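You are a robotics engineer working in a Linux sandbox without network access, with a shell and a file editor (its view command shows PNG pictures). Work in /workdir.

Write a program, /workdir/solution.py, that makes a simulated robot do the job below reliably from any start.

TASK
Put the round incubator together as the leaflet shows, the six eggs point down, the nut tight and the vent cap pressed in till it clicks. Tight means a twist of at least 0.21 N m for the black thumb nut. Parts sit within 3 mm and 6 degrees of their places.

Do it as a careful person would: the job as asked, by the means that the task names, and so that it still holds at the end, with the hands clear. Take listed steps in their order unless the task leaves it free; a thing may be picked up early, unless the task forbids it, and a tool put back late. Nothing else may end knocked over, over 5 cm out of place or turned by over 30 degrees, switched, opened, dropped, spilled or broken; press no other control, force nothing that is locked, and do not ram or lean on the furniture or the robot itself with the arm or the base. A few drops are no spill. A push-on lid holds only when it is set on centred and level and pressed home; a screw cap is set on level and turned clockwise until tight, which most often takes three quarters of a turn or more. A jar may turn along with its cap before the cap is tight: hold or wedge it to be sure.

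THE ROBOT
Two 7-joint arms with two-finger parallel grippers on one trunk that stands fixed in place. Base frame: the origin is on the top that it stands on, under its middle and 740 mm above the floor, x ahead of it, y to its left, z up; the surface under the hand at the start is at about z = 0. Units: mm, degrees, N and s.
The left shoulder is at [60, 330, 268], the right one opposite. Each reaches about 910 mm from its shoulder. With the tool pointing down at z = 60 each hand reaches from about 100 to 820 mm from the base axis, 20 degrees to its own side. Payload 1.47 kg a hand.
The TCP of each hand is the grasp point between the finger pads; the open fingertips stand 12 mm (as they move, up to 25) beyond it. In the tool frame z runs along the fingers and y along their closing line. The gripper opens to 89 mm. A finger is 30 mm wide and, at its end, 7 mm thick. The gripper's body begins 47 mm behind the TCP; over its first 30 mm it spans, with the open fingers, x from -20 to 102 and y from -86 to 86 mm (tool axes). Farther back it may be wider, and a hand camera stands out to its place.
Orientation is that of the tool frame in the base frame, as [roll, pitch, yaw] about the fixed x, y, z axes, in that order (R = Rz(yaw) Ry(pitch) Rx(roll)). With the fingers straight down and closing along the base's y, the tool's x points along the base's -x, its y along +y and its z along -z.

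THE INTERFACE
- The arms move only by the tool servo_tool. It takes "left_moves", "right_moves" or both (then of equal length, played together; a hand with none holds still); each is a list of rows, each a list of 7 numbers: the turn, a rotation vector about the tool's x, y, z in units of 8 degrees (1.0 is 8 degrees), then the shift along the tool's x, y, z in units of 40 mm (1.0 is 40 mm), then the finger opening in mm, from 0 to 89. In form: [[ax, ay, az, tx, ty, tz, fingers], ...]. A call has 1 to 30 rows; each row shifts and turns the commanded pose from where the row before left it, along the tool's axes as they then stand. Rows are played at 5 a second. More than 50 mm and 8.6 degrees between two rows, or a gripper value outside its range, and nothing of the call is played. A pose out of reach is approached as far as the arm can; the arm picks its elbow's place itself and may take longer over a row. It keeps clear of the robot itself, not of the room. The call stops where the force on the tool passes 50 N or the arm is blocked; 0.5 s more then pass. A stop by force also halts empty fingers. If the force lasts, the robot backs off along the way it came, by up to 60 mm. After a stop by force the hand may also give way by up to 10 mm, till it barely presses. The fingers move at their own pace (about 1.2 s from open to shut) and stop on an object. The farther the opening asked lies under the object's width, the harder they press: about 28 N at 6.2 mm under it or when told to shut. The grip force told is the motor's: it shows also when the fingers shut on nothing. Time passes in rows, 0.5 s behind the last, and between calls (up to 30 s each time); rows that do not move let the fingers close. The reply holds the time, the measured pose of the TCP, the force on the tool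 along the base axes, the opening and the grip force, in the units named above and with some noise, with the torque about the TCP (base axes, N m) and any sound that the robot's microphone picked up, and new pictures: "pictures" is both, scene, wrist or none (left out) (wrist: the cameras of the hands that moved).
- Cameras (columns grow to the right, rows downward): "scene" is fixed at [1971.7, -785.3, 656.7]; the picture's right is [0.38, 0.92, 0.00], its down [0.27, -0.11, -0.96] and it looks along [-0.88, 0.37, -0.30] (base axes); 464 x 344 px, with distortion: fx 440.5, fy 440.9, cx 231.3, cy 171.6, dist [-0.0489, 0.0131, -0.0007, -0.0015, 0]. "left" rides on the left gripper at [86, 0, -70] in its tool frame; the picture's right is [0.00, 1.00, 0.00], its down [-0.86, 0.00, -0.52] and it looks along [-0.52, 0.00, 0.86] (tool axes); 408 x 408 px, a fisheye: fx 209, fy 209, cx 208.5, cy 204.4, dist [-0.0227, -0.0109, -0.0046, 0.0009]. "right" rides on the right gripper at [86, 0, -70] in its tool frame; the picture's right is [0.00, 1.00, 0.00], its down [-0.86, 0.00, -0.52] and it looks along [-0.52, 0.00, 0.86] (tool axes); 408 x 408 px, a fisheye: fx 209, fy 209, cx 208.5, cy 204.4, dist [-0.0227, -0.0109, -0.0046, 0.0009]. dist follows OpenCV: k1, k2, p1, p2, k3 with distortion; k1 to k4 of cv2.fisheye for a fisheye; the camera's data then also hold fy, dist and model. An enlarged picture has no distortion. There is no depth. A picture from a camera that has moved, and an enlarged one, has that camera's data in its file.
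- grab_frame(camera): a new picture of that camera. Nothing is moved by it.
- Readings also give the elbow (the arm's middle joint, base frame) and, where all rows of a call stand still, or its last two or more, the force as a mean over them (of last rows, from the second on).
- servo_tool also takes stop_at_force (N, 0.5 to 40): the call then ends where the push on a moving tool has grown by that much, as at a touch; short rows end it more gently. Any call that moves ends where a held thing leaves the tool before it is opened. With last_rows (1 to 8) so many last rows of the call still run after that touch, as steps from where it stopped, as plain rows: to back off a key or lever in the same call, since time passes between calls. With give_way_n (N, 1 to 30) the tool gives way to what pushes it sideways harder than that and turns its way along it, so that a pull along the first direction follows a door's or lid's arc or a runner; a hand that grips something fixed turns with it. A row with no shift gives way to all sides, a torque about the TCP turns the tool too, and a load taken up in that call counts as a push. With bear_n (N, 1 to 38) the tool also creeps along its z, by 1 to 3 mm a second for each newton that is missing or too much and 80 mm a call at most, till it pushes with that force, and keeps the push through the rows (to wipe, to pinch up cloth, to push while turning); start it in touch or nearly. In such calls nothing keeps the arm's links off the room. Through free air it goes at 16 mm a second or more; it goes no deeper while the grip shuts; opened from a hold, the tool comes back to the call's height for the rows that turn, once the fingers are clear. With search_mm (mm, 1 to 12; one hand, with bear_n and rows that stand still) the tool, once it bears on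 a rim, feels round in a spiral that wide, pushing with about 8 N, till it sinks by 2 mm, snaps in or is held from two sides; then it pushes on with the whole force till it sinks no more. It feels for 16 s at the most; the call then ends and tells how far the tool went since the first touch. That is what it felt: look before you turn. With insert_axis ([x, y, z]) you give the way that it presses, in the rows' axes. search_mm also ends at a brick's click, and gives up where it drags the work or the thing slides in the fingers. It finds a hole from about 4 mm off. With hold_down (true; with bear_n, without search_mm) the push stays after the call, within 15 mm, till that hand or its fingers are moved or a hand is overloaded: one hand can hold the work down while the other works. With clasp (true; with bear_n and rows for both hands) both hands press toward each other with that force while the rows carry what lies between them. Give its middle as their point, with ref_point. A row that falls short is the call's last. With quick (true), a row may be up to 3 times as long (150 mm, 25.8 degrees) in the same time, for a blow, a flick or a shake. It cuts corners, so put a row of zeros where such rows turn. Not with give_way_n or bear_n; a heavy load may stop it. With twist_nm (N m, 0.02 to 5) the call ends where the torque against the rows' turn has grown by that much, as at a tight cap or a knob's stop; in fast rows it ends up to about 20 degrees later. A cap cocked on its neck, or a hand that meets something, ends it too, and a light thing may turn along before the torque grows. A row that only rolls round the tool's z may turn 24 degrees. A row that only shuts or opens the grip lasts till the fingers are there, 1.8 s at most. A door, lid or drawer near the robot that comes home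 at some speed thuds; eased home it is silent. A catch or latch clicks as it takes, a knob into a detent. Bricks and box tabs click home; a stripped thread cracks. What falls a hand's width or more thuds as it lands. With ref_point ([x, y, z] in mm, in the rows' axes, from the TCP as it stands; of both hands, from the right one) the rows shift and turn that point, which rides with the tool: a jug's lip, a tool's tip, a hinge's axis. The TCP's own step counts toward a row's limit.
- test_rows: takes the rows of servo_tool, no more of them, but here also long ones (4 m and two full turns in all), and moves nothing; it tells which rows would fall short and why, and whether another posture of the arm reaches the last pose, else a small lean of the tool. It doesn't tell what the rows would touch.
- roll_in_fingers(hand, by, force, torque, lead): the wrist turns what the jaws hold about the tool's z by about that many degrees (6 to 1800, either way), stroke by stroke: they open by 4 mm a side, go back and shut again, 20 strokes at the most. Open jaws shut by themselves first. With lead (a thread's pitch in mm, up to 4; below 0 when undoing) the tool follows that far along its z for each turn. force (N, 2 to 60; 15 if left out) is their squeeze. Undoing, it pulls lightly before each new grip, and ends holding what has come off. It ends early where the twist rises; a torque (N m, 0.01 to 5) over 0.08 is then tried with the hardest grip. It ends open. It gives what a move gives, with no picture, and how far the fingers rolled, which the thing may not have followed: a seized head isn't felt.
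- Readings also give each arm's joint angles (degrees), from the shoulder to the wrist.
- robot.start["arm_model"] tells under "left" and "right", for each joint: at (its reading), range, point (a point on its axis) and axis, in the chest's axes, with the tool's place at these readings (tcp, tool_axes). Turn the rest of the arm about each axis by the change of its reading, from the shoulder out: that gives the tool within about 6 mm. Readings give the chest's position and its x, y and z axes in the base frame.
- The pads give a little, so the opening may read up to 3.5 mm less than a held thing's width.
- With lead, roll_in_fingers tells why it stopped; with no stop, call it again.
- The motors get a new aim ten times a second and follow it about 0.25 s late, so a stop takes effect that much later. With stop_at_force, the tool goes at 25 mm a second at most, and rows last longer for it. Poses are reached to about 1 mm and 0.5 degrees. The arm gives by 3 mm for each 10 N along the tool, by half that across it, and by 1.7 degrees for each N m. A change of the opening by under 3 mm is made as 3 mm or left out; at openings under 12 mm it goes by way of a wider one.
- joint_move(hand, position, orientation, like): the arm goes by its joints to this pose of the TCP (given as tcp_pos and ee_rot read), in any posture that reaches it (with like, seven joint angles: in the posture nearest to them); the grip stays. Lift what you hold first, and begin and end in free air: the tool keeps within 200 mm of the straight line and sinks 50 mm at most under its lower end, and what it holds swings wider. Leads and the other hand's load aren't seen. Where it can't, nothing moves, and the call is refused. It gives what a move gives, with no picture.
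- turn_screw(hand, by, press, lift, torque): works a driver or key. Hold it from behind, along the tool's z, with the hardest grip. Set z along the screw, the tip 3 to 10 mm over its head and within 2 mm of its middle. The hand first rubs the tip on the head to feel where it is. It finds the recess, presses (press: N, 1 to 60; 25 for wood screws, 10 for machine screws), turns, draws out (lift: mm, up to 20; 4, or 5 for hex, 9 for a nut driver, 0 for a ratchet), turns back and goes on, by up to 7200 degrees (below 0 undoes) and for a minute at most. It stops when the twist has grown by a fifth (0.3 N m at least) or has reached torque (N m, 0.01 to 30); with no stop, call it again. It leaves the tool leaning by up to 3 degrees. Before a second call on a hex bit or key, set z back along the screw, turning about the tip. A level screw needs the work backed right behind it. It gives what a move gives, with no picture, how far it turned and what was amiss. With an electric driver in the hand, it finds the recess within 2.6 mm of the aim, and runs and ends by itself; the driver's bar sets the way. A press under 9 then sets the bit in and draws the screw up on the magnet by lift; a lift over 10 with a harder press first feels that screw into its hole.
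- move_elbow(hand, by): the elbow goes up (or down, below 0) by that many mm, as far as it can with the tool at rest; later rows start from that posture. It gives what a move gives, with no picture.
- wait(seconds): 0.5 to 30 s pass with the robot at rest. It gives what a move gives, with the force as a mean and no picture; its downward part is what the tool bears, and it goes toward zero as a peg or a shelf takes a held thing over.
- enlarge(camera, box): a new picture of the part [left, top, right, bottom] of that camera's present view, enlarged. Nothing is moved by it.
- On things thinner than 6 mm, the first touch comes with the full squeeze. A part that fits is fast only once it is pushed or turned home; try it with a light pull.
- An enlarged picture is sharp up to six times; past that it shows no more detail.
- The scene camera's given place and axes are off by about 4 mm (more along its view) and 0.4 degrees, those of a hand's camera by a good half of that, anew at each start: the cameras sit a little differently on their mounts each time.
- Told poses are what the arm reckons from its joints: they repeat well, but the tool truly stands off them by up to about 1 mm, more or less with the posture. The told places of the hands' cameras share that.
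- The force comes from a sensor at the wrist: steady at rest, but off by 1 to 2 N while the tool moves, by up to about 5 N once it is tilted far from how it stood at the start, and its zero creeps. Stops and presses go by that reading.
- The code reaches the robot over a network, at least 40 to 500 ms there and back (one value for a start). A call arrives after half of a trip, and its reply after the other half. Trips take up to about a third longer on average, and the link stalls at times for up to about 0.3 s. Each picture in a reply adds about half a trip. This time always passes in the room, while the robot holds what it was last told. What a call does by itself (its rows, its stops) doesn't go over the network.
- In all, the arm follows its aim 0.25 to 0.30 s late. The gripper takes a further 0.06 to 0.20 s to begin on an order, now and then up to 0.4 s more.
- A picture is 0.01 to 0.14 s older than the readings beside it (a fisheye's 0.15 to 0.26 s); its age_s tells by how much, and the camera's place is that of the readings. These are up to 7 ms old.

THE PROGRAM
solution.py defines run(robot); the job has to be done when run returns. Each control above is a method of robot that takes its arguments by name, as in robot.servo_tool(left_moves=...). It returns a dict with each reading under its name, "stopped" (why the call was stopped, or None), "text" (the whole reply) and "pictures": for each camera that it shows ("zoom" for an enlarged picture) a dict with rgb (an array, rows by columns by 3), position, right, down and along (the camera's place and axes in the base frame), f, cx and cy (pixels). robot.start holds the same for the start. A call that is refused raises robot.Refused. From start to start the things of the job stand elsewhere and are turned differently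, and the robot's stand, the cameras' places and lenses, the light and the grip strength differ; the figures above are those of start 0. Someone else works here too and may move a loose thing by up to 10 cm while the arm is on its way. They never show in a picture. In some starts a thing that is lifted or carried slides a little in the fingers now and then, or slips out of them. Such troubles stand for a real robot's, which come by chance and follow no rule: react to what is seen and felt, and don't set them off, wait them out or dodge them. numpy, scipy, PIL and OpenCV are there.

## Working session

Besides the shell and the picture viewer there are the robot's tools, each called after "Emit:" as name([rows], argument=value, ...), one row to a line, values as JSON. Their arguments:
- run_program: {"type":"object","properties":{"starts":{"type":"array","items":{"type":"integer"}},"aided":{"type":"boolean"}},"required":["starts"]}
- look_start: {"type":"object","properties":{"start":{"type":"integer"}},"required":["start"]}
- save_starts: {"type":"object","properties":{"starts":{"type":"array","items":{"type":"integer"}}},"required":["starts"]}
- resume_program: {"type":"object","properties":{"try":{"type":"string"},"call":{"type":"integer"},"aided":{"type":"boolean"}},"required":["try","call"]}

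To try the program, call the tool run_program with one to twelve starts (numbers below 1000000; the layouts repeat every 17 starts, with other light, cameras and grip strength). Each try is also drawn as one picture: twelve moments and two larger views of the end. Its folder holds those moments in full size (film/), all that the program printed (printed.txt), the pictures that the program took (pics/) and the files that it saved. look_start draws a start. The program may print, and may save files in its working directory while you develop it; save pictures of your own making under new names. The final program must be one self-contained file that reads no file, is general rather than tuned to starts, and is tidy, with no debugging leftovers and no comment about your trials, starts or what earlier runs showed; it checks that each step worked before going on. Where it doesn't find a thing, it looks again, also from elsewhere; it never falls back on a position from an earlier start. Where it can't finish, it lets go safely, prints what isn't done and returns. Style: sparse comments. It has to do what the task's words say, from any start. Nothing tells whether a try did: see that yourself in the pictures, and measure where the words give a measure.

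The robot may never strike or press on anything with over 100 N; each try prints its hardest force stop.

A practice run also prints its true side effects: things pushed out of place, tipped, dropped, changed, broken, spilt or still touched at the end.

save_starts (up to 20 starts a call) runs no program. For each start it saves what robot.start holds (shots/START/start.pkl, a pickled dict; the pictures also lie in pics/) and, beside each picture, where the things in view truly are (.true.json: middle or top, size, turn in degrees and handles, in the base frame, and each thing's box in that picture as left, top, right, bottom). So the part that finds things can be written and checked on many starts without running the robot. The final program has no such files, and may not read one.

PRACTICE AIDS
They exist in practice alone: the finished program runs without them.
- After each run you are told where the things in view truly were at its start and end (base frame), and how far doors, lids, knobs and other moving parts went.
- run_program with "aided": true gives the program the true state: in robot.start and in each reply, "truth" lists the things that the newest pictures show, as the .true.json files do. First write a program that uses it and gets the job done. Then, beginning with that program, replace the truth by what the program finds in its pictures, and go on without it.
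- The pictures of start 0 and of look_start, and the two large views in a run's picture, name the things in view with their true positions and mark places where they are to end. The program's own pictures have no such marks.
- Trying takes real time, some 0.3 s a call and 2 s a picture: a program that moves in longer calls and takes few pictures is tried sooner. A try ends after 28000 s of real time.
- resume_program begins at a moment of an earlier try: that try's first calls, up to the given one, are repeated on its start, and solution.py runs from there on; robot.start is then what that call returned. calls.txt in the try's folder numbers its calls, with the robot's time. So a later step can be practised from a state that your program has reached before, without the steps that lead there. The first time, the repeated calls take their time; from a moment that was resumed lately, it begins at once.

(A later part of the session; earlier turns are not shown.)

```bash
cd /workdir; cat src/80_bench.py
```

```text
# ---------------------------------------------------------------- what is known of the table

def outlook(arm, inward, radius, lean):
    """A pose high over the table, at a bearing towards the other arm and a distance from the shoulder."""
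    heading = -inward * np.sign(arm.shoulder[1])
    return shift(*(polar(radius, heading, HIGH) + arm.shoulder * (1, 1, 0))) @ pointing_down(heading, lean)


PARKED = (-10, 310, 0)
BERTH = 55          # how far the robot keeps its arms from each other
ASKEW = 3.5         # a part that seems to lean more than this may be out of tolerance
AIMS = ("mount", "stand up", "tip over", "set down")


class Bench:
    """The things on the table, and the plans for moving them."""

    def __init__(self, rig):
        self.rig = rig
        self.things, self.stand, self.table = [], None, None
        self.mistakes = []          # things as they were thought to lie where they were then not found

    def named(self, name):
        return [thing for thing in self.things if thing.name == name]

    def mounted(self, *names):
        return [thing for name in names for thing in self.named(name) if thing.seat is not None]

    @property
    def base(self):
        return self.named("base")[0]

    def obstacles(self, hand, without=None):
        """What a hand has to avoid while the other one is parked."""
        other = self.rig.arms[HANDS[hand == "left"]]
        parked = outlook(other, *PARKED)
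        body = np.vstack([other.link_balls(other.posture(parked)), placed(gripper_balls(89), parked)[-5:]])
        fixed = np.vstack([MAST, other.column + (0, 0, 0, 25, 0, 0, 0), balls_as_solids(body + (0, 0, 0, BERTH))])
        things = [thing for thing in self.things if thing is not without]
        return Obstacles(things, self.stand and self.stand.pose, fixed, self.rig.arms[hand].column)

    def blockers(self, thing, without=None):
        """The opaque solids around a thing."""
        solids = np.vstack([MAST[:8]] + [solids_of(other)[-1 if other.name == "dome" else 0:]
                                         for other in self.things if other not in (thing, without)])
        return solids[norm(solids[:, :2] - thing.pose[:2, 3]) < solids[:, 3] + thing.kind.radius + 80]

    def free_seats(self, thing):
        others = [shift(*other.middle) for other in self.named(thing.name) if other is not thing]
        return [seat for seat in SEATS[thing.name] if all(gap(self.base.pose @ seat, other) > 35 for other in others)]

    def free_places(self, thing):
        """Places on the bare table from where a hand can take the thing to the base, each with a cost."""
        radius = thing.kind.extent
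        places = self.table.grid[::4, ::4][self.table.inside[::4, ::4] > max(radius + 35, 90)]
        handy = np.zeros(len(places), bool)
        for arm in self.rig.arms.values():
            if norm((self.base.pose[:3, 3] - arm.shoulder)[:2]) < 600:
                handy |= np.abs(norm((places - arm.shoulder)[:, :2]) - 450) < 190
        places = places[handy & (places[:, 0] > 180)]
        obstacles = self.obstacles("left", thing)
        room = obstacles.room(np.c_[places + (0, 0, 20), np.full(len(places), radius)], table=False)
        costs = (norm(places - thing.pose[:3, 3]) + norm(places - self.base.pose[:3, 3]) / 2) / 25 + 700 / np.clip(room, 1, 70)
        costs -= (thing.stance != "upright") * np.minimum(room, 130) / 8
        chosen = []
        for i in np.argsort(costs):
            if room[i] > 14 and len(chosen) < 14 and all(norm(places[i] - place) > 50 for _, place in chosen):
                chosen.append((costs[i], places[i]))
        return chosen

    def goals(self, thing, aim):
        """The poses in which a thing is mounted, stood up, tipped over or set down turned by a quarter, and their costs."""
        if aim == "mount":
            angles = range(0, 360, 360 // (thing.kind.turns or 24))
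            goals = [(self.base.pose @ seat @ turn(z=angle), gap(self.base.pose @ seat, thing.pose) / 60)
                     for seat in self.free_seats(thing) for angle in angles]
        else:
            ways = {"stand up": [np.eye(4)],
                    "tip over": [turn(y=90) @ turn(z=spin) for spin in range(0, 360, 15)] * (thing.stance == "upside down"),
                    "set down": [thing.pose] * (thing.stance != "upright")}[aim]
            stances = [(turn(z=angle) @ thing.kind.resting(way), (aim == "set down") * abs(wrapped(angle - 90)) / 20)
                       for way in ways for angle in range(0, 360, 15)]
            goals = [(shift(*place) @ stance, cost + extra) for cost, place in self.free_places(thing)
                     for stance, extra in stances]
        return [np.array(column) for column in zip(*goals)]

    def plan(self, things):
        """A plan that mounts one of the things, or else sets it down so that it is easier to take; or None."""
        stages = ("mount", 25), ("stand up", 61), ("mount", 61), ("tip over", 145), ("set down", 180)
        for (aim, lean), thing in product(stages, sorted(things, key=lambda thing: gap(thing.pose, self.base.pose))):
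            goals = self.goals(thing, aim)
            plan = goals and plan_move(self, thing, *goals, lean, aim == "mount")
            if plan:
                return plan
        return None

    def plan_onward(self, hand, thing, aims):
        """A plan for what the hand already holds."""
        arm, obstacles, tool = self.rig.arms[hand], self.obstacles(hand, thing), self.rig.tool(hand)
        for aim in aims:
            goals = self.goals(thing, aim)
            handy = goals and handy_goals(arm, obstacles, thing, tool, *goals)
            way = handy and way_to(arm, obstacles, thing, tool, self.rig.joints(hand), handy)
            if way:
                return Plan(thing, hand, inverse(thing.pose) @ tool, (), *way, aim == "mount")
        raise Trouble(f"no way onward with the {thing.name} was found")

    def stand_places(self, home=None):
        """Clear places for the leaflet's stand, the best first: close to home, or else well aside."""
        start, aside = self.stand.pose, home is None
        faces = stand_points(30)[0]
        foot = apply(start, faces[faces[:, 2] < 3])
        hollows = foot[foot[:, 2] > 22] * (1, 1, 0)       # a part may be hidden here
        solids = np.vstack([solids_of(thing) for thing in self.things] + [MAST[:1]]
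                           + [arm.column for arm in self.rig.arms.values()])

        def room(stand):
            return stand_distances(stand, solids[:, :3] * (1, 1, 0)) - solids[:, 3]

        home, places = levelled(start if aside else home), []
        for goal in around(home, 240, 20, range(-45, 46, 15)) if aside else around(home, 30, 10):
            depth, free = self.table.depth(apply(goal, faces)).min(), room(goal).min()
            if free > 12 and (depth > -35 or not aside) and all(
                    (room(between(start, goal, share)) > np.minimum(room(start) - 25, 0)).all() for share in (0.25, 0.5, 0.75)):
                comfort = 3 * min(free, 90) + 2 * min(depth, 0) + np.minimum(stand_distances(goal, hollows), 90).sum() / 4
                places.append((gap(goal, home) + norm(rotation_vector(inverse(home) @ goal)) - aside * comfort, goal))
        return [goal for _, goal in sorted(places, key=lambda place: place[0])]

    def on_base(self, thing):
        return norm(thing.middle[:2] - self.base.pose[:2, 3]) < 92 + thing.kind.extent

    def in_well(self, thing):
        wells = [apply(holder.pose, (*well, 30)) for holder in self.named("holder") for well in WELLS]
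        return thing.name == "egg" and thing.stance == "upright" and any(norm(well - thing.middle) < 16 for well in wells)

    def examine(self, thing, pictures):
        """Finds out how a loose thing rests, and where exactly; gives the share of its edges that are met."""
        if self.in_well(thing):
            return match_in_well(thing, pictures)
        return (match_propped if thing.propped else match_on_table)(thing, pictures)

    def book(self, thing):
        """Notes a thing as mounted if it sits in one of its seats."""
        for seat in self.free_seats(thing):
            if norm(apply(self.base.pose @ seat, thing.kind.middle) - thing.middle) < 4 and tilt_of(thing.pose) < ASKEW:
                thing.seat, thing.pose = seat, self.base.pose @ seat

    def follow(self, reference):
        """Moves the base and all that is mounted on it along with one of these parts."""
        base = reference.pose @ inverse(reference.seat)
        for thing in self.mounted(*KINDS):
            thing.pose = upward(base, -base[2, 3]) @ thing.seat

    def sightings(self, name, views, others, count, rotation=np.eye(3), least=0.95, **region):
        """The likeliest things of a kind that the views show beside the others."""
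        found = []
        for score, place in spots(name, views, self.table, others, count=count + 7, **region):
            if score > 0.35:
                thing = Thing(name, pose(rotation, place))
                score += match(thing, views, turned=True)
                score -= 0.15 * sum(old.name == name and gap(old.pose, thing.pose) < 12 for old in self.mistakes)
                found.append((score, thing))
        return [thing for score, thing in sorted(found, key=lambda pair: -pair[0])[:count] if score > least]

    def take_stock(self, pictures):
        """Finds the stand and all that is not mounted yet in views of the whole table."""
        self.table = Table(pictures)
        self.stand = find_stand(pictures, self.table, self.stand)
        views = [picture.without(self.stand) for picture in pictures]
        self.things = [thing for thing in self.things if thing.seat is not None]
        for name, count in COUNTS.items():
            if missing := count - len(self.named(name)):
                self.things += self.sightings(name, views, self.things, missing)
            if name == "dome":
                self.things += filter(None, [find_holder(views, self.table, self.things)])

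    def refine(self, pictures):
        """Measures everything in the same views again, now that the cameras are known better."""
        if self.stand:
            fit_stand(self.stand, pictures)
        views = [picture.without(self.stand) for picture in pictures]
        for thing in self.things:
            if thing.name == "egg":
                self.examine(thing, views)
            elif thing.name not in ("base", "holder"):
                match(thing, views)

    def find_base(self, pictures):
        """Looks for the base around its last place, by its uppermost large part; gives whether it was found."""
        top = self.mounted("base", "carousel", "dome")[-1]
        views = [picture.without(self.stand) for picture in pictures]
        for seen in self.sightings(top.name, views, [], 1, top.pose[:3, :3], centre=top.pose[:3, 3], reach=190):
            top.pose = seen.pose
            self.follow(top)
            return True
        return False

    def glimpse(self, thing, picture):
        """Moves a thing to the likeliest place near its last one that a single view shows; gives whether there is one."""
        views, others = [picture.without(self.stand)], [other for other in self.things if other is not thing]
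        for seen in self.sightings(thing.name, views, others, 1, least=0.6, centre=thing.middle * (1, 1, 0), reach=190):
            self.examine(seen, views)
            thing.pose = seen.pose
            return True
        return False

    def find_near(self, thing, pictures, centre, reach):
        """Looks in views from several sides for a thing that may lie any way, also on others; gives whether it is there."""
        wide = [picture for picture in pictures if picture.wide]
        others = [other for other in self.things
                  if other is not thing and (other.name == thing.name or not self.on_base(other))]
        score, place = max((spots(thing.name, wide, self.table, others, (*centre[:2], level), reach, 1)[0]
                            for level in range(0, 140, 6)), key=lambda spot: spot[0])
        seen, resting = Thing(thing.name, shift(*place)), Thing(thing.name, shift(*place[:2]))
        for picture in pictures:
            picture.blockers = self.blockers(seen, thing)
        starts = [seen.pose] + [start for seat in self.free_seats(thing) if gap(start := self.base.pose @ seat, seen.pose) < 12]
        met = best_of(seen, starts, lambda trial: match_any_way(trial, pictures))
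        if place[2] < 20 and not self.on_base(resting) and (plain := self.examine(resting, pictures)) > met - 0.1:
            met, seen = plain, resting
        if score < 0.35 or met < 0.45:
            return False
        thing.pose = seen.pose
        self.book(thing)
        return True
```

```bash
cd /workdir; sed -n 1,280p src/90_job.py
```

```text
# ---------------------------------------------------------------- the job

OUTLOOKS = ((20, 310, 0), (62, 295, 0), (50, 400, 0), (35, 520, 15), (26, 640, 35), PARKED)
SEATED = 4.5        # a part that stops higher than this over its seat is not in
PECKS = [*polar(0.8, range(0, 360, 60)), *polar(1.6, range(0, 360, 30))]
NUT_HOME = 76       # the nut's height when it is run down
NUT_LEAD = 1.0
TIGHT = 0.29        # N m, with a margin for the noise in the readings


class Job:
    def __init__(self, robot):
        self.rig = Rig(robot)
        self.bench = Bench(self.rig)
        self.parked = set()
        self.load = None            # the working hand and the thing that it holds
        self.held = None            # that thing's pose in the tool frame
        self.missed = {}            # things that were not found in their places, and by which hand
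        self.side_views = {}        # of things that have fallen over and were not touched since
        self.base_seen = False      # whether the base was looked for since the last part went on
        self.searches = 0           # how often since then no part was found that could be taken
        self.stand_home = None      # where the leaflet's stand belongs, once it has been lifted aside

    # Getting about with empty hands

    def rise(self, hand):
        rig, tool, obstacles = self.rig, self.rig.tool(hand), self.bench.obstacles(hand)
        if tool[2, 3] < 100:
            rig.go(hand, max((upward(tool, 60), backward(tool, 60)),
                             key=lambda end: obstacles.tool_room(gripper_balls(rig.opening[hand]), end)), within=12)
        for enough in (HIGH - 15, HIGH - 60, HIGH - 160):
            tool = rig.tool(hand)
            if tool[2, 3] > enough:
                return
            way = self.bench.things and way_up(rig.arms[hand], obstacles, rig.joints(hand), tool, rig.opening[hand])
            with suppress(Trouble):
                return rig.go(hand, way[0] if way else upward(tool, HIGH - tool[2, 3]), within=12)
            rig.call("move_elbow", hand=hand, by=120)
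        raise Trouble(f"the {hand} hand does not get up")

    def park(self, hand):
        if hand not in self.parked:
            self.rise(hand)
            target = outlook(self.rig.arms[hand], *PARKED)
            self.rig.swing(hand, target, self.rig.arms[hand].posture(target))
            self.parked.add(hand)

    def arrive(self, hand, entry, joints):
        self.park(HANDS[hand == "left"])
        self.rise(hand)
        self.parked.discard(hand)
        self.rig.swing(hand, entry, joints)

    def approach(self, hand, hover, entry, opening, onward=()):
        """Goes to a pose over the table, straight if it is near and else by the entry, provided that it can go onward."""
        rig, arm, obstacles = self.rig, self.rig.arms[hand], self.bench.obstacles(hand)
        path, planned = spaced([rig.tool(hand), hover], 12), arm.follow(entry[1], spaced([entry[0], hover], 30))
        near = hand not in self.parked and len(path) <= 16 and obstacles.tool_room(gripper_balls(opening), path).min() > 8
        posture = passable(arm, obstacles, rig.joints(hand), path) if near and planned else None
        if posture is None or np.abs(posture - planned[-1]).max() > 30:
            self.arrive(hand, *entry)
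        if not rig.can_follow(hand, [hover, *onward]):
            raise Trouble(f"the {hand} arm cannot go the planned way")
        rig.opening[hand] = opening
        rig.go(hand, hover)
        postures = arm.follow(rig.joints(hand), spaced([hover, *onward[:1]], 25))
        if postures and obstacles.arm_room(arm, postures) < 0:
            raise Trouble(f"the {hand} arm would not stay clear on its way down")

    def make_room(self):
        for hand in HANDS:
            self.rise(hand)
        for hand in ("right", "left", "right"):
            with suppress(Trouble):
                self.park(hand)
        if len(self.parked) < 2:
            raise Trouble("the arms could not be parked")

    # Looking

    def survey(self):
        pictures = []
        for hand, view in product(HANDS, OUTLOOKS):
            target = outlook(self.rig.arms[hand], *view)
            self.arrive(hand, target, self.rig.arms[hand].posture(target))
            self.rig.grip(hand, 89)
            pictures.append(self.rig.frame(hand))
        return pictures

    def look_around(self, hand, thing):
        """Whole and enlarged views of a thing, from as many as three sides."""
        rig, arm, obstacles = self.rig, self.rig.arms[hand], self.bench.obstacles(hand)
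        ahead, pictures = bearing(thing.pose[:3, 3] - arm.shoulder), []
        for side in (-105, 0, 105):
            for lean, height in product((0, 12, 24, 36), (140, 180, 230)):
                hover = (shift(*thing.middle) @ turn(*polar(lean, ahead - 90)) @ pointing_down(ahead + side)
                         @ shift(-20, 0, -height))
                handy = obstacles.tool_room(gripper_balls(89), hover) > 15 and strain(arm, hover[None])[0] < 25
                approach = handy and way_in(arm, obstacles, backward(hover, -BACK_OFF), 89)
                if approach:
                    with suppress(Trouble):
                        self.approach(hand, hover, approach[1], 89)
                        pictures += [rig.frame(hand), rig.zoom(hand, thing.middle, min(thing.kind.radius + 30, 85))]
                    break
        for picture in pictures:
            picture.blockers = self.bench.blockers(thing)
        return pictures

    def calibrate(self, hand):
        """Finds how the camera sits on the hand, from views of the base or else of the carousel."""
        for thing in self.bench.named("base") + self.bench.named("carousel"):
            pictures, eye, loose = self.look_around(hand, thing), self.rig.eyes[hand], freedoms(4, 4, yaw=3)
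            if len(pictures) < 4:
                continue
            eye.mount, rough, results = np.zeros(6), copy(thing), []
            fit(rough, pictures, loose, (10, 7, 5), thing.kind.colour)
            for depth in (0, -5, 5):
                eye.mount, trial = depth * np.array([-0.52, 0, 0.86, 0, 0, 0]), copy(rough)
                met = fit(trial, pictures, loose, (6, 5, 4, 3, 2.5, 2, 1.5, 1, 0.7, 0.7), calibrate=True)
                results.append((met, trial.pose, eye.mount))
            met, thing.pose, eye.mount = max(results, key=lambda result: result[0])
            if met < 0.55:
                eye.mount = np.zeros(6)
                raise Trouble(f"the {thing.name} is not where it was seen")
            return

    def get_bearings(self):
        self.make_room()
        pictures = self.survey()
        self.bench.take_stock(pictures)
        if not self.bench.named("base"):
            raise Trouble("the base was not found")
        for hand in HANDS[::-1]:
            self.calibrate(hand)
        self.bench.base.seat = np.eye(4)
        self.bench.follow(self.bench.base)
        self.bench.refine(pictures)
        return True

    def close_up(self, hand, thing, centre=None):
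        """An enlarged view of a thing, or of its part around a centre."""
        radius = thing.kind.radius + 26
        picture = self.rig.zoom(hand, *((thing.middle, radius) if centre is None else (centre, min(radius, 80))))
        picture.blockers = self.bench.blockers(thing)
        return picture

    def locate(self, hand, thing, pictures):
        """Finds out from close views how and where exactly a loose thing lies."""
        trial = copy(thing)
        if self.bench.examine(trial, pictures) < 0.5:
            self.bench.mistakes.append(copy(thing))
            raise Missing(hand, thing)
        thing.pose = trial.pose

    def measure(self, hand, thing, centre=None, lean=0):
        """The exact pose of a thing that should be within a few millimetres of its place, at its known height."""
        picture, yaw = self.close_up(hand, thing, centre), bool(thing.kind.turns)
        freedom = freedoms(2, 2, 0.8, lean, lean, yaw, pivot=thing.middle - thing.pose[:3, 3])
        trials = [copy(thing), copy(thing)]
        search(trials[1], [picture], 8, 1, (-6, -3, 0, 3, 6) if thing.name == "carousel" else (0,))
        met, trial = max(((fit(trial, [picture], freedom), trial) for trial in trials), key=lambda pair: pair[0])
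        if met < 0.5:
            raise Missing(hand, thing)
        return upward(trial.pose, thing.middle[2] - trial.middle[2])

    def find_again(self, hand, thing):
        """Looks for a thing that is not where it was: around the hand, on the base, and all over the table."""
        rig, bench = self.rig, self.bench
        rig.call("wait", seconds=2)
        self.rise(hand)
        rig.grip(hand, 89)
        if thing.seat is not None:
            if not (bench.find_base([rig.frame(hand)]) or bench.find_base(self.survey())):
                raise Trouble("the base was not found again")
            if not bench.mounted("carousel") and (pictures := self.look_around(hand, bench.base)):
                match(bench.base, pictures, turned=True)
                bench.follow(bench.base)
            self.base_seen = True
            return
        last = thing.middle
        leads = [lambda: bench.glimpse(thing, rig.frame(hand)), lambda: self.inspect(hand, thing, bench.base)]
        leads = [] if bench.in_well(thing) else leads[::-1 if bench.on_base(thing) else 1]
        if not any(lead() and (thing.seat is not None or self.inspect(hand, thing, thing)) for lead in leads):
            bench.take_stock(self.survey())
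        elif norm(thing.middle - last) > 5:
            thing.refused = []

    def inspect(self, hand, thing, place):
        """Looks from several sides for a thing on the base or at its own place; gives whether it may be there."""
        for looker in (hand, HANDS[hand == "left"]):
            pictures = self.look_around(looker, place)
            if len(pictures) >= 4:
                self.side_views[thing] = pictures[1::2] * (place is thing)
                return self.bench.find_near(thing, pictures, place.middle, 45 if place is thing else 125 + thing.kind.extent)
        return place is thing

    def check_guide(self, hand, thing, goal):
        """Measures anew where the base stands, by the part that takes the thing."""
        centre = goal[:3, 3] + polar(thing.kind.radius, heading_of(self.rig.tool(hand)), 10)
        (guide,) = self.bench.mounted(GUIDES[thing.name])
        with suppress(Missing):
            guide.pose = self.measure(hand, guide, centre)
            return self.bench.follow(guide)
        if not self.base_seen:
            self.bench.find_base([self.rig.frame(hand)])
            raise Missing(hand, self.bench.base)

    def check_hold(self):
        """Measures how the thing sits between the fingers."""
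        hand, thing = self.load
        tool = self.rig.tool(hand)
        thing.pose = tool @ self.held
        picture = self.close_up(hand, thing)
        yaw, pivot = 2 * bool(thing.kind.turns), thing.middle - thing.pose[:3, 3]
        best = copy(thing)
        met = fit(best, [picture], freedoms(1, 1, 0.6, 0, 0.5, yaw, tool, pivot))
        best.pose = upward(best.pose, thing.middle[2] - best.middle[2])
        for colour in (thing.kind.colour, None) * (met < 0.75):
            slid = copy(thing)
            search(slid, [picture], 15, 1.5, range(-16, 17, 8), tool @ turn(x=90), colour)
            slid_met = fit(slid, [picture], freedoms(3, 1, 3, 0, 6, yaw, tool, pivot), (3, 2.5, 2, 1.5, 1, 0.7, 0.7))
            if slid_met > max(met + min(0.06 + norm(slid.middle - best.middle) / 40, 0.3), 0.55):
                best, met = slid, slid_met
        if met < 0.35:
            raise Trouble(f"the {thing.name} does not sit in the fingers as it should")
        thing.pose, self.held = best.pose, inverse(tool) @ best.pose

    # Handling

    def take(self, plan):
        """Grips the plan's thing; gives False where it does not lie as the plan assumed."""
        rig, thing, hand, kind = self.rig, plan.thing, plan.hand, plan.thing.kind
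        grip = thing.pose @ plan.grasp
        thing.refused.append((hand, grip))
        self.approach(hand, backward(grip, BACK_OFF), plan.entry, kind.opening, [grip, *plan.path, plan.goal @ plan.grasp])
        views = [view for view in self.side_views.pop(thing, []) if view.eye is rig.eyes[hand]] + [self.close_up(hand, thing)]
        self.locate(hand, thing, views)
        doubtful = tilt_of(thing.pose) > ASKEW and len(views) == 1
        if doubtful:
            views += self.look_around(hand, thing)[1::2]
            self.locate(hand, thing, views)
            self.bench.book(thing)
        if doubtful or differ(grip, thing.pose @ plan.grasp, 5, 8):
            thing.refused.pop()
            self.side_views[thing] = views[:4] * (doubtful or len(views) > 1)
            return False
        grip = thing.pose @ plan.grasp
        rig.go(hand, backward(grip, BACK_OFF - 25))
        rig.move(hand, grip, stride=5, stop_at_force=5)
        thing.pose = self.measure(hand, thing)
        if differ(rig.tool(hand), thing.pose @ plan.grasp, 3.5, 10):
            raise Trouble(f"the fingers did not get around the {thing.name}")
        self.load, self.held = (hand, thing), inverse(rig.tool(hand)) @ thing.pose
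        self.held[1, 3] -= apply(self.held, kind.middle)[1]
        if abs(rig.grip(hand, kind.width - kind.squeeze) - kind.width + 0.5) > 3 or not rig.gripping(hand):
            self.let_go()
            raise Trouble(f"the fingers did not close on the {thing.name}")
        return True

    def height_over(self, goal):
        """How far the held thing is above its goal."""
        hand, thing = self.load
        if not self.rig.gripping(hand):
            raise Trouble(f"the {thing.name} slipped out")
        thing.pose = self.rig.tool(hand) @ self.held
        return thing.pose[2, 3] - goal[2, 3]

    def lower(self, goal, lead):
        """Sets the held thing down at the goal; where it meets the rim of its guide, it tries places close around."""
        (hand, thing), rig = self.load, self.rig
        target, gently = goal @ inverse(self.held), {"stop_at_force": 3 if thing.name == "egg" else 4.5}
        rig.go(hand, upward(target, rig.tool(hand)[2, 3] - target[2, 3]), within=1.5)
        if not rig.move(hand, upward(target, lead + 4), stride=5, **gently)["stopped"]:
            rig.go(hand, upward(target, lead + 4), within=0.5)
            rig.move(hand, upward(target, -4), stride=3, **gently)
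        for aside in PECKS:
            height = self.height_over(goal)
            if thing.name == "egg" or not SEATED < height < lead + 3:
```

```bash
cd /workdir; sed -n 281,540p src/90_job.py
```

```text
                break
            aim = shift(*aside) @ target
            rig.move(hand, upward(rig.tool(hand), 3), upward(aim, height + 3), upward(aim, -4), stride=2.2, **gently)

    def let_go(self):
        hand, thing = self.load
        self.rig.grip(hand, thing.kind.release)
        self.load = None

    def come_to_rim(self, path):
        """Carries an egg along the low part of its path into the base; gives the safest way on from there."""
        (hand, egg), rig = self.load, self.rig
        low = np.flatnonzero(apply(np.array(path) @ self.held, [egg.kind.middle])[:, 0, 2] < 70)
        if len(low):
            rig.go(hand, *path[:low[-1] + 1], stride=30)
            self.check_hold()
            path = path[low[-1]:]
        return way_over_rim(rig.arms[hand], self.bench.obstacles(hand, egg), rig.joints(hand), self.bench.base.pose,
                            egg, rig.tool(hand), path[-1]) or path

    def deliver(self, plan):
        rig, bench, thing, hand = self.rig, self.bench, plan.thing, plan.hand
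        path = plan.path
        for _ in range(5):
            seat = inverse(bench.base.pose) @ plan.goal
            if thing.name == "egg" and plan.final and not bench.on_base(thing):
                path = self.come_to_rim(path)
            rig.go(hand, *path, stride=30)
            self.check_hold()
            if plan.final:
                self.check_guide(hand, thing, plan.goal)
            goal = bench.base.pose @ seat if plan.final else plan.goal
            if differ(plan.goal @ plan.grasp, goal @ inverse(self.held), 6, 6):
                plan = bench.plan_onward(hand, thing, AIMS if plan.final else AIMS[1:])
                path = plan.path
                continue
            plan.goal, path = goal, [rig.tool(hand)]
            self.lower(goal, thing.kind.lead if plan.final else 1)
            if self.height_over(goal) < (SEATED if plan.final else 7):
                break
            path.insert(0, upward(rig.tool(hand), path[0][2, 3] - rig.tool(hand)[2, 3]))
        else:
            raise Trouble(f"the {thing.name} did not go in")
        self.let_go()
        thing.pose, thing.refused = shift(*(thing.pose - goal)[:2, 3]) @ goal, []
        rig.go(hand, upward(rig.tool(hand), BACK_OFF))
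        if plan.final:
            found = self.measure(hand, thing, lean=5)
            if norm(apply(found, thing.kind.middle) - thing.middle) > 4 or tilt_of(found) > 15:
                raise Missing(hand, thing)
            if tilt_of(found) > ASKEW:
                thing.pose = found
            else:
                thing.seat, self.base_seen, self.searches = seat, False, 0

    @contextmanager
    def braced(self):
        """Reports what goes wrong inside, and notes what has to be looked for."""
        try:
            yield
        except Trouble as trouble:
            print(trouble)
            if isinstance(trouble, Missing):
                self.missed[trouble.thing] = trouble.hand

    def unload(self):
        """Sets down what is still held; by feel, and an egg on the spot, if it is not clear how it sits in the fingers."""
        (hand, thing), rig = self.load, self.rig
        thing.pose = rig.tool(hand) @ self.held
        if rig.gripping(hand):
            with self.braced():
                plan = self.bench.plan_onward(hand, thing, AIMS[1:])
                try:
                    self.check_hold()
                except Trouble:
                    if thing.name != "egg":
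                        rig.go(hand, *upward(np.array(plan.path), thing.kind.extent - 20), stop_at_force=8)
                else:
                    self.deliver(plan)
        if self.load:
            if rig.gripping(hand):
                rig.move(hand, upward(rig.tool(hand), -rig.tool(hand)[2, 3]), stride=5, stop_at_force=8)
            thing.pose, self.missed[thing] = rig.tool(hand) @ self.held, hand
            self.let_go()

    def recover(self):
        if self.load:
            self.unload()
        while self.missed:
            thing, hand = self.missed.popitem()
            if thing in self.bench.things:
                self.find_again(hand, thing)

    def move_stand(self, home=None):
        """Lifts the leaflet's stand home, or else aside."""
        rig, stand = self.rig, self.bench.stand
        plan = plan_stand_move(self.bench, self.bench.stand_places(home))
        if not plan:
            raise Trouble("no way to move the leaflet's stand was found")
        hand, grip, end = plan.hand, stand.pose @ plan.grasp, plan.goal @ plan.grasp
        self.approach(hand, backward(grip, BACK_OFF), plan.entry, STAND_OPENING, [grip, *plan.path, end])
        if self.stand_home is None:
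            self.stand_home = levelled(stand.pose)
        if not rig.move(hand, grip, stride=5, stop_at_force=3)["stopped"] and 0.5 < rig.grip(hand, 0) < 8:
            with self.braced():
                rig.go(hand, *plan.path, stride=8, twirl=2)
            rig.move(hand, upward(rig.tool(hand), -40), stride=3, stop_at_force=3)
        rig.grip(hand, STAND_OPENING)
        stand.pose = rig.tool(hand) @ inverse(plan.grasp)
        rig.move(hand, backward(rig.tool(hand), BACK_OFF))
        self.bench.take_stock(self.survey())

    # The steps

    def free_parts(self):
        """Lifts the leaflet's stand aside if it rests on something; gives whether that is not needed."""
        if not self.bench.stand or not 2.8 < tilt_of(self.bench.stand.pose) < 20:
            return True
        self.move_stand()
        return False

    def restore_stand(self):
        if not self.bench.stand:
            self.bench.take_stock(self.survey())
        elif differ(self.bench.stand.pose, self.stand_home, 35, 15):
            self.move_stand(self.stand_home)
        else:
            return True
        return False

    def mount(self, name):
        """Makes one move towards having all parts of a kind in their places; gives whether they are."""
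        bench = self.bench
        if plan := bench.plan([thing for thing in bench.named(name) if thing.seat is None]):
            if self.take(plan):
                self.deliver(plan)
        elif len(bench.mounted(name)) < COUNTS[name]:
            self.searches += 1
            bench.take_stock(self.survey())
            fallen = Thing(name, bench.base.pose)
            if len(bench.named(name)) < COUNTS[name] and self.inspect(HANDS[0], fallen, bench.base):
                bench.things.append(fallen)
            elif self.searches == 2 and bench.stand and tilt_of(bench.stand.pose) < 20:
                self.move_stand()
        return len(bench.mounted(name)) == COUNTS[name]

    def hover_over(self, thing, height, opening):
        """Brings the handier hand upright over a mounted thing; gives it and its pose at a height in that thing's frame."""
        choices = []
        for (hand, arm), side in product(self.rig.arms.items(), (-30, 0, -60, 30, -90, 60)):
            tool = shift(*apply(thing.pose, (0, 0, height))) @ pointing_down(bearing(thing.pose[:3, 3] - arm.shoulder) + side)
            choices.append((strain(arm, tool[None])[0] + 2 * (hand in self.parked), hand, tool))
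        for _, hand, tool in sorted(choices, key=lambda choice: choice[0]):
            approach = way_in(self.rig.arms[hand], self.bench.obstacles(hand), tool, opening)
            if approach:
                self.approach(hand, upward(tool, 45), approach[1], opening, [tool])
                thing.pose = self.measure(hand, thing)
                return hand, shift(*apply(thing.pose, (0, 0, height))) @ pose(tool[:3, :3])
        raise Trouble(f"no hand can get over the {thing.name}")

    def twist_firmly(self, hand):
        """Turns what is between the fingers on, bearing down so that the base stays; gives the largest twist."""
        rig = self.rig
        rest, torques = rig.read(hand, "wrist_force"), [rig.read(hand, "ft_torque")[2]]
        rig.grip(hand, 0)
        for down, angle in [(2, 0)] * 2 + [(0, 0)] * 2 + [(0, 3)] * 21:
            rig.creep(hand, np.r_[0.12 * (rig.read(hand, "wrist_force") - rest)[:2], -down], angle)
            torques.append(rig.read(hand, "ft_torque")[2])
            twist = np.convolve(torques, (0.5, 0.5), "valid").max() - np.mean(torques[:5])
            if twist > TIGHT + 0.06:
                break
        return twist

    def tighten(self, name):
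        rig, (nut,) = self.rig, self.bench.mounted(name)
        height, opening = NUT_HOME + 5 - nut.seat[2, 3] + fingertip(nut.kind.width), nut.kind.width + 12
        hand, grip = self.hover_over(nut, height, opening)
        self.missed[nut] = hand
        if rig.move(hand, grip, stride=5, stop_at_force=5)["stopped"]:
            raise Trouble("the fingers did not get around the nut")
        for _ in range(10):
            reply = rig.call("roll_in_fingers", hand=hand, by=360, force=20, torque=0.1, lead=NUT_LEAD)
            nut.seat = shift(z=max(nut.seat[2, 3] - NUT_LEAD * reply.get("fingers rolled", 0) / 360, NUT_HOME + 2))
            rig.go(hand, shift(*grip[:3, 3]) @ pointing_down(heading_of(rig.tool(hand)) + 40), within=1.5)
            if reply["stopped"]:
                break
        tight = self.twist_firmly(hand) > TIGHT and nut.seat[2, 3] < NUT_HOME + 3
        rig.grip(hand, opening)
        rig.go(hand, upward(rig.tool(hand), BACK_OFF))
        if tight:
            nut.seat = shift(z=NUT_HOME)
        return tight

    def press_home(self, name):
        rig, (cap,) = self.rig, self.bench.mounted(name)
        hand, top = self.hover_over(cap, 26 + fingertip(0), 0)
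        rig.go(hand, upward(top, 12), within=0.6)
        rest = rig.read(hand, "wrist_force")
        rig.move(hand, upward(top, -5), stride=3, stop_at_force=4)
        heard = None
        for _ in range(14):
            force = rig.read(hand, "wrist_force") - rest
            if heard or force[2] > 44:
                break
            heard = rig.creep(hand, np.r_[0.12 * force[:2], -2.5]).get("heard")
        rig.move(hand, upward(rig.tool(hand), 80))
        if not heard:
            raise Trouble("the cap did not click")
        return True

    def persist(self, tries, action, *arguments):
        """Repeats an action until it is done, and recovers from what goes wrong on the way."""
        for _ in range(tries):
            with self.braced():
                self.recover()
                if action(*arguments):
                    return True
            if self.searches > 3:
                break
        return False

    def assemble(self):
        """Takes the leaflet's steps in order; gives those that are not done."""
        steps = [("find the base", 3, self.get_bearings),
                 ("free the parts under the leaflet's stand", 4, self.free_parts),
                 ("put the pots in", 30, self.mount, "pot"),
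                 ("put the carousel on", 15, self.mount, "carousel"),
                 ("put the nut on", 20, self.mount, "nut"),
                 ("tighten the nut", 6, self.tighten, "nut"),
                 ("put the eggs in", 50, self.mount, "egg"),
                 ("put the dome on", 15, self.mount, "dome"),
                 ("put the cap in", 20, self.mount, "cap"),
                 ("press the cap home", 3, self.press_home, "cap")]
        while steps and self.persist(*steps[0][1:]):
            steps.pop(0)
        self.searches = 0
        if self.stand_home is not None and not self.persist(4, self.restore_stand):
            steps.append(("put the leaflet's stand back",))
        return [step[0] for step in steps]


def run(robot):
    job = Job(robot)
    undone = job.assemble()
    with job.braced():
        if job.load:
            job.unload()
        job.make_room()
    print("Not done: " + "; ".join(undone) if undone else "The incubator is put together.")
```

```bash
cd /workdir; cat dev/a19.py; echo ------; cat dev/dbg.py; echo ------; cat dev/build.sh; cat dev/lg.sh; echo -----; cat dev/drop.py dev/dropcfg.py; echo ----; cat dev/ed.py; echo ----; cat dev/x.py dev/cfg.py dev/e23.py
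```

```text
from a6 import *
import time
def bench_at(R,n):
    c=ctx(R,max(int(f[-8:-4]) for f in glob.glob(R.d+'/c[0-9]*.pkl') if int(f[-8:-4])<=n))
    b=Bench(None); b.things=c['things']; b.table=Table([R.pic(k) for k in R.nums[:12]]); b.stand=c['stand'] is not None and Thing('stand',c['stand']) or None
    return b
if __name__=='__main__':
  items=[]
  for d,name,n,cen,reach in (('062_start195','nut',236,(203,105),60),('062_start195','nut',279,(203,105),60),('062_start195','nut',300,(203,85),60),('062_start197','dome',451,(495,49),230),('062_start197','dome',474,(495,49),230),('062_start197','dome',533,(495,49),230)):
    R=Run(d); b=bench_at(R,n); ns=[k for k in R.nums if k<=n][-6:]; P=[R.pic(k) for k in ns]
    t=b.named(name)[0]; t0=time.time(); r=b.find_near(t,P,cen,reach)
    print(d,n,ns,r,t.middle,t.pose[:3,3],round(tilt_of(t.pose),1),t.propped,[(x['centre'],x['tilt']) for x in R.truth(n,name)],round(time.time()-t0,1))
------


# ---- practice-only logging
import pickle as _pk, time as _time, traceback as _tb
np.set_printoptions(precision=2, suppress=True, linewidth=220, legacy='1.25')
_LOG = open('log.txt', 'w'); _S = dict(n=0, truth={}, t=0, pic=0)
def _log(*a): print(f"{_S['t']:6.1f} #{_S['n']}", *a, file=_LOG, flush=True)
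def _ps(m): return f"{m[:3,3].round(1)} tilt {tilt_of(m):.1f} yaw {bearing(m[:,0]):.1f}"
def _wrap(cls, name, after):
    old = getattr(cls, name)
    def new(self, *a, **k):
        try: r = old(self, *a, **k)
        except Trouble as e:
            if not hasattr(e, 'logged'): _log('!!', name, e)
            e.logged = 1; raise
        after(self, r, *a, **k); return r
    setattr(cls, name, new)
def _call(self, r, control, **k):
    _S['n'] += 1; _S['t'] = r.get('t', _S['t'])
    if r.get('stopped') or r.get('heard'): _log('   ', control, {x: y for x, y in k.items() if 'moves' not in x}, 'stopped:', str(r.get('stopped')).split('; the commanded')[0].replace('the force on the tool changed by as much as was asked', 'touch'), 'heard:', r.get('heard'))
    if 'fall short' in r.get('text', ''): _log('    test', r['text'][:200])
    for cam, p in (r.get('pictures') or {}).items():
        _S['pic'] += 1
        d = dict(p, hand=k.get('camera'), name=f"{_S['n']:04d}", state={x: y for x, y in self.readings.items() if x not in ('pictures', 'text', 'arm_model')})
        _pk.dump(d, open(f"p{_S['n']:04d}.pkl", 'wb'))
    for t in r.get('truth') or ():
        seen = _S['truth'].setdefault(t['name'], [])
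        key = (np.array(t['centre']), t['tilt'])
        if not any(norm(key[0] - c) < 2.5 and abs(key[1] - a) < 2 for c, a in seen):
            if _S['pic'] > 12: _log('      truth', t['name'], t['centre'], 'tilt', t['tilt'], 'yaw', t['yaw'])
            seen.append(key)
_wrap(Rig, 'call', _call)
_fit = fit
def fit(thing, pictures, *a, **k):
    m = _fit(thing, pictures, *a, **k); _S['met'] = m; _S.setdefault('mets', []).append(m); return m
_examine = Bench.examine
def _ex(s, thing, pictures):
    before = thing.pose; m = _examine(s, thing, pictures)
    if len(pictures) < 7: _log('  examine', len(pictures), thing.name, round(m, 2), _ps(thing.pose), 'moved', (thing.pose - before)[:3, 3])
    return m
Bench.examine = _ex
_any = match_any_way
def match_any_way(thing, pictures):
    before = thing.middle; m = _any(thing, pictures); _log('  any_way', thing.name, round(m, 2), 'from', before, 'middle', thing.middle, _ps(thing.pose)); return m
_wrap(Bench, 'book', lambda s, r, t: _log('  book', t.name, t.seat is not None))
_wrap(Bench, 'find_base', lambda s, r, *a: _log('  find_base', r, _ps(s.base.pose)))
_wrap(Bench, 'glimpse', lambda s, r, t, *a: _log('  glimpse', t.name, r, _ps(t.pose)))
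def _fob(s, t, pictures, centre, reach):
    _pk.dump(dict(name=t.name, pose=t.pose, centre=centre, reach=reach, views=len(pictures), things=[(x.name, x.pose, x.seat) for x in s.things]), open(f"b{_S['n']:04d}.pkl", 'wb'))
    r = _fob0(s, t, pictures, centre, reach); _log('  find_near', t.name, reach, r, _ps(t.pose), 'propped' * bool(t.propped)); return r
_fob0 = Bench.find_near; Bench.find_near = _fob
_wrap(Bench, 'take_stock', lambda s, r, *a: _log('stock', [(t.name, t.pose[:2, 3].round().tolist(), round(tilt_of(t.pose))) for t in s.things], s.stand and _ps(s.stand.pose)))
_wrap(Bench, 'plan', lambda s, p, *a: _log('!! no plan', [(t.name, t.middle) for t in a[0]]) if not p else _log('PLAN', p.thing.name, p.hand, _ps(p.thing.pose), 'lean', round(float(lean_of(p.thing.pose @ p.grasp))), 'heading', round(heading_of(p.thing.pose @ p.grasp)), '->', _ps(p.goal), 'final' if p.final else 'relay'))
_wrap(Job, 'calibrate', lambda s, r, h: _log('calibrate', h, np.array(_S['mets'][-3:]), s.rig.eyes[h].mount, _ps(s.bench.base.pose)))
_wrap(Job, 'take', lambda s, r, p: _log('  take', r, s.rig.width(p.hand), s.rig.read(p.hand, 'grip_force')))
_me = Job.measure
def _measure(s, hand, thing, *a, **k):
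    _S['mets'] = []
    try: r = _me(s, hand, thing, *a, **k)
    except Trouble: _log('  measure FAILED', thing.name, np.array(_S['mets'])); raise
    _log('  measure', thing.name, np.array(_S['mets']), _ps(r), 'moved', (r - thing.pose)[:3, 3]); return r
Job.measure = _measure
_hold = Job.check_hold
def _check_hold(s):
    hand, thing = s.load; before = s.held; _S['mets'] = []
    try: _hold(s)
    finally: _log('  hold', np.array(_S['mets']), np.r_[apply(s.held, thing.kind.middle) - apply(before, thing.kind.middle), rotation_vector(s.held @ inverse(before))], 'width', s.rig.width(hand))
Job.check_hold = _check_hold
_wrap(Job, 'lower', lambda s, r, g, *a: _log('  lower', (s.rig.tool(s.load[0]) @ s.held - g)[:3, 3], s.rig.read(s.load[0], 'wrist_force')))
#_wrap(Job, 'feel_in', lambda s, r, g, *a: _log('  feel_in', (s.rig.tool(s.load[0]) @ s.held - g)[:3, 3], s.rig.read(s.load[0], 'wrist_force')))
_wrap(Job, 'tighten', lambda s, r, *a: _log('  tighten', r))
_wrap(Job, 'press_home', lambda s, r, *a: _log('  pressed'))
_wrap(Job, 'find_again', lambda s, r, h, t: _log('  find_again', t.name, _ps(t.pose)))
_psm = plan_stand_move
def plan_stand_move(b, g):
    p = _psm(b, g); _log('STAND', len(g), _ps(b.stand.pose), p and (p.hand, p.grasp[:3, 3], round(float(lean_of(b.stand.pose @ p.grasp))), _ps(p.goal))); return p
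_wrap(Job, 'move_stand', lambda *a: 0)
_wrap(Job, 'mount', lambda *a: 0)
_wrap(Job, 'recover', lambda *a: 0)
_wrap(Bench, 'plan_onward', lambda s, p, *a: _log('  ONWARD', _ps(p.goal), 'final' if p.final else 'relay'))
_cu = Job.close_up
def _close_up(s, hand, thing, *a):
    p = _cu(s, hand, thing, *a)
    _pk.dump(dict(name=thing.name, pose=thing.pose, why='/'.join(f.name for f in _tb.extract_stack()[-6:-1] if f.name[0] != '_' and f.name != 'new'), things=[(t.name, t.pose, t.seat) for t in s.bench.things], mount=s.rig.eyes[hand].mount, stand=s.bench.stand and s.bench.stand.pose), open(f"c{_S['n']:04d}.pkl", 'wb'))
    return p
Job.close_up = _close_up
_run = run
def run(robot):
    _pk.dump(dict(robot.start), open('start.pkl', 'wb'))
    t0 = _time.time()
    try: _run(robot)
    except Exception: _log(_tb.format_exc()); print(_tb.format_exc()[-300:])
    _log('END real', round(_time.time() - t0))
_wrap(Bench, 'refine', lambda s, r, *a: _log('refined', [(t.name, t.pose[:2, 3].round().tolist(), round(tilt_of(t.pose))) for t in s.things], s.stand and _ps(s.stand.pose)))

_wrap(Job, 'twist_firmly', lambda s, r, *a: (_log('  twist', r), print('twist', round(r, 2))))
------
#!/bin/bash
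# usage: build.sh [extra files]  -> solution.py
cd /workdir; cat src/[1-9]*.py "$@" > solution.py
#!/bin/bash
# usage: lg.sh run from to  -> condensed log
awk -v a=${2:-0} -v b=${3:-99999} '{n=substr($2,2)+0} n>=a && n<=b' /workdir/runs/$1/log.txt | grep -v "touch heard: None" | sed -E 's/^ *[0-9.]+ //; s/stock \[.*/stock/; s/refined \[.*/refined/; s/  +/ /g; s/yaw [-0-9.]+ ?//g; s/; the commanded pose.*//' | cut -c1-${W:-170}
-----


# ---- practice-only: lets go of parts on the way, to try the recovery
_left = dict(DROPS); _rng = np.random.default_rng()
_deliver = Job.deliver
def _dropping(s, plan):
    rig, hand, thing = s.rig, plan.hand, plan.thing
    if _left.get(thing.name, 0) > 0 and plan.entry and plan.final:
        _left[thing.name] -= 1
        path = spaced([rig.tool(hand), *plan.path], 30)
        way = np.cumsum([norm(b[:3, 3] - a[:3, 3]) for a, b in zip([rig.tool(hand)] + path, path)])
        near = np.array([norm(p[:2, 3] - s.bench.base.pose[:2, 3]) < 125 + thing.kind.extent for p in path])
        weights = np.diff(way, prepend=0) * (1 + 2 * near); k = int(_rng.choice(len(path), p=weights / weights.sum()))
        if k > 20: rig.go(hand, *path[:k - 10], stride=31); path, k = path[k - 10:], 10
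        rows = rig.rows(hand, path[:k + 3]); rows += [[0.0] * 6 + rows[-1][6:]] * 3
        for row in rows[k:]: row[6] = float(thing.kind.width + 8)
        _log('DROP', thing.name, 'at', apply(path[k] @ s.held, thing.kind.middle), 'base', s.bench.base.pose[:2, 3])
        rig.call('servo_tool', **{f'{hand}_moves': rows})
        rig.opening[hand] = thing.kind.width + 8
        raise Trouble(f'dropped the {thing.name} on purpose')
    return _deliver(s, plan)
Job.deliver = _dropping
def _assemble(s):
    out = []
    for step in [(3, s.get_bearings), (4, s.free_parts), (30, s.mount, 'pot'), (15, s.mount, 'carousel'), (20, s.mount, 'nut'), (6, s.tighten, 'nut')] + [(50, s.mount, 'egg')] * EGGS + [(15, s.mount, 'dome'), (20, s.mount, 'cap')]:
        if not s.persist(*step):
            out.append(f'{step[1].__name__} {step[2:]}'); _log('!!!! FAILED', out[-1]); s.searches = 0
            if step[2:] not in (('pot',), ('nut',)): break
    return out
_tighten = Job.tighten
Job.tighten = lambda s, n: bool(s.bench.mounted(n)) and _tighten(s, n) if EGGS else True
Job.assemble = _assemble

DROPS = dict(pot=3, carousel=2, nut=3, dome=2, cap=3); EGGS = 0
----
def sub(f,a,b,n=1):
    f='/workdir/'+(f if '/' in f else 'src/'+f); s=open(f).read(); assert s.count(a)>=1,(f,a); open(f,'w').write(s.replace(a,b) if n==0 else s.replace(a,b,n))
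def cut(f,a,b,new):
    f='/workdir/'+(f if '/' in f else 'src/'+f); s=open(f).read(); i=s.index(a); j=s.index(b,i) if b else len(s); open(f,'w').write(s[:i]+new+s[j:])
----

import pickle as _pk, re
np.set_printoptions(precision=1, suppress=True, linewidth=220, legacy='1.25')
def resumed(robot, run):
    st=_pk.load(open(f'/workdir/runs/{run}/start.pkl','rb'))
    robot.start={**st,**robot.start,'pictures':st['pictures']}
    rig=Rig(robot); rig.lenses={h:Lens(st['pictures'][h],rig.eyes[h],pose(Rotation.from_euler('xyz',st[h+'_ee_rot'],degrees=True).as_matrix(),st[h+'_tcp_pos'])) for h in HANDS}
    return rig
import glob as _glob
def _tool(st,h): return pose(Rotation.from_euler('xyz',st[h+'_ee_rot'],degrees=True).as_matrix(),st[h+'_tcp_pos'])
def resumed_job(robot, run, n):
    d=f'/workdir/runs/{run}'; st=_pk.load(open(d+'/start.pkl','rb'))
    robot.start={**st,**robot.start,'pictures':st['pictures']}
    job=Job(robot); rig=job.rig; log=open(d+'/log.txt').read()
    rig.lenses={h:Lens(st['pictures'][h],rig.eyes[h],_tool(st,h)) for h in HANDS}
    for h,m in re.findall(r'calibrate (\w+) \[[^\]]*\] \[([^\]]*)\]',log): rig.eyes[h].mount=np.array(m.split(),float)
    P=[]
    for f in sorted(_glob.glob(d+'/p[0-9]*.pkl'))[:12]:
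        v=_pk.load(open(f,'rb')); s=v['state']; h=v['hand']; p=Picture(v,rig.eyes[h],_tool(s,h)); p.hide_solids(MAST)
        for g,arm in rig.arms.items():
            p.hide_gripper(_tool(s,g),s[g+'_gripper_width']); p.hide_balls(arm.link_balls(np.array(s[g+'_joint angles']))[7*(g==h):]); p.hide_solids(arm.column)
        p.learn_cast(); P.append(p)
    b=job.bench; b.table=Table(P)
    c=_pk.load(open([f for f in sorted(_glob.glob(d+'/c[0-9]*.pkl')) if int(f[-8:-4])<=n][-1],'rb'))
    b.things=[Thing(*x) for x in c['things']]
    b.stand=Thing('stand',c['stand']) if c.get('stand') is not None else find_stand(P,b.table)
    for h in HANDS: rig.opening[h]=min(89,rig.width(h))
    return job
RUN='054_start171'; N0=375; TIGHTENED=True; BOOK=()

def run(robot):
    job=resumed_job(robot,RUN,N0); b=job.bench
    for name in SEATS:
        for t in b.named(name):
            if t.seat is None and b.on_base(t) and name in BOOK: b.book(t)
    Job.get_bearings=Job.free_parts=lambda s:True
    if TIGHTENED:
        Job.tighten=lambda s,n:True; b.mounted('nut')[0].seat=shift(z=76); b.follow(b.base)
    print(job.assemble()); job.make_room()
```

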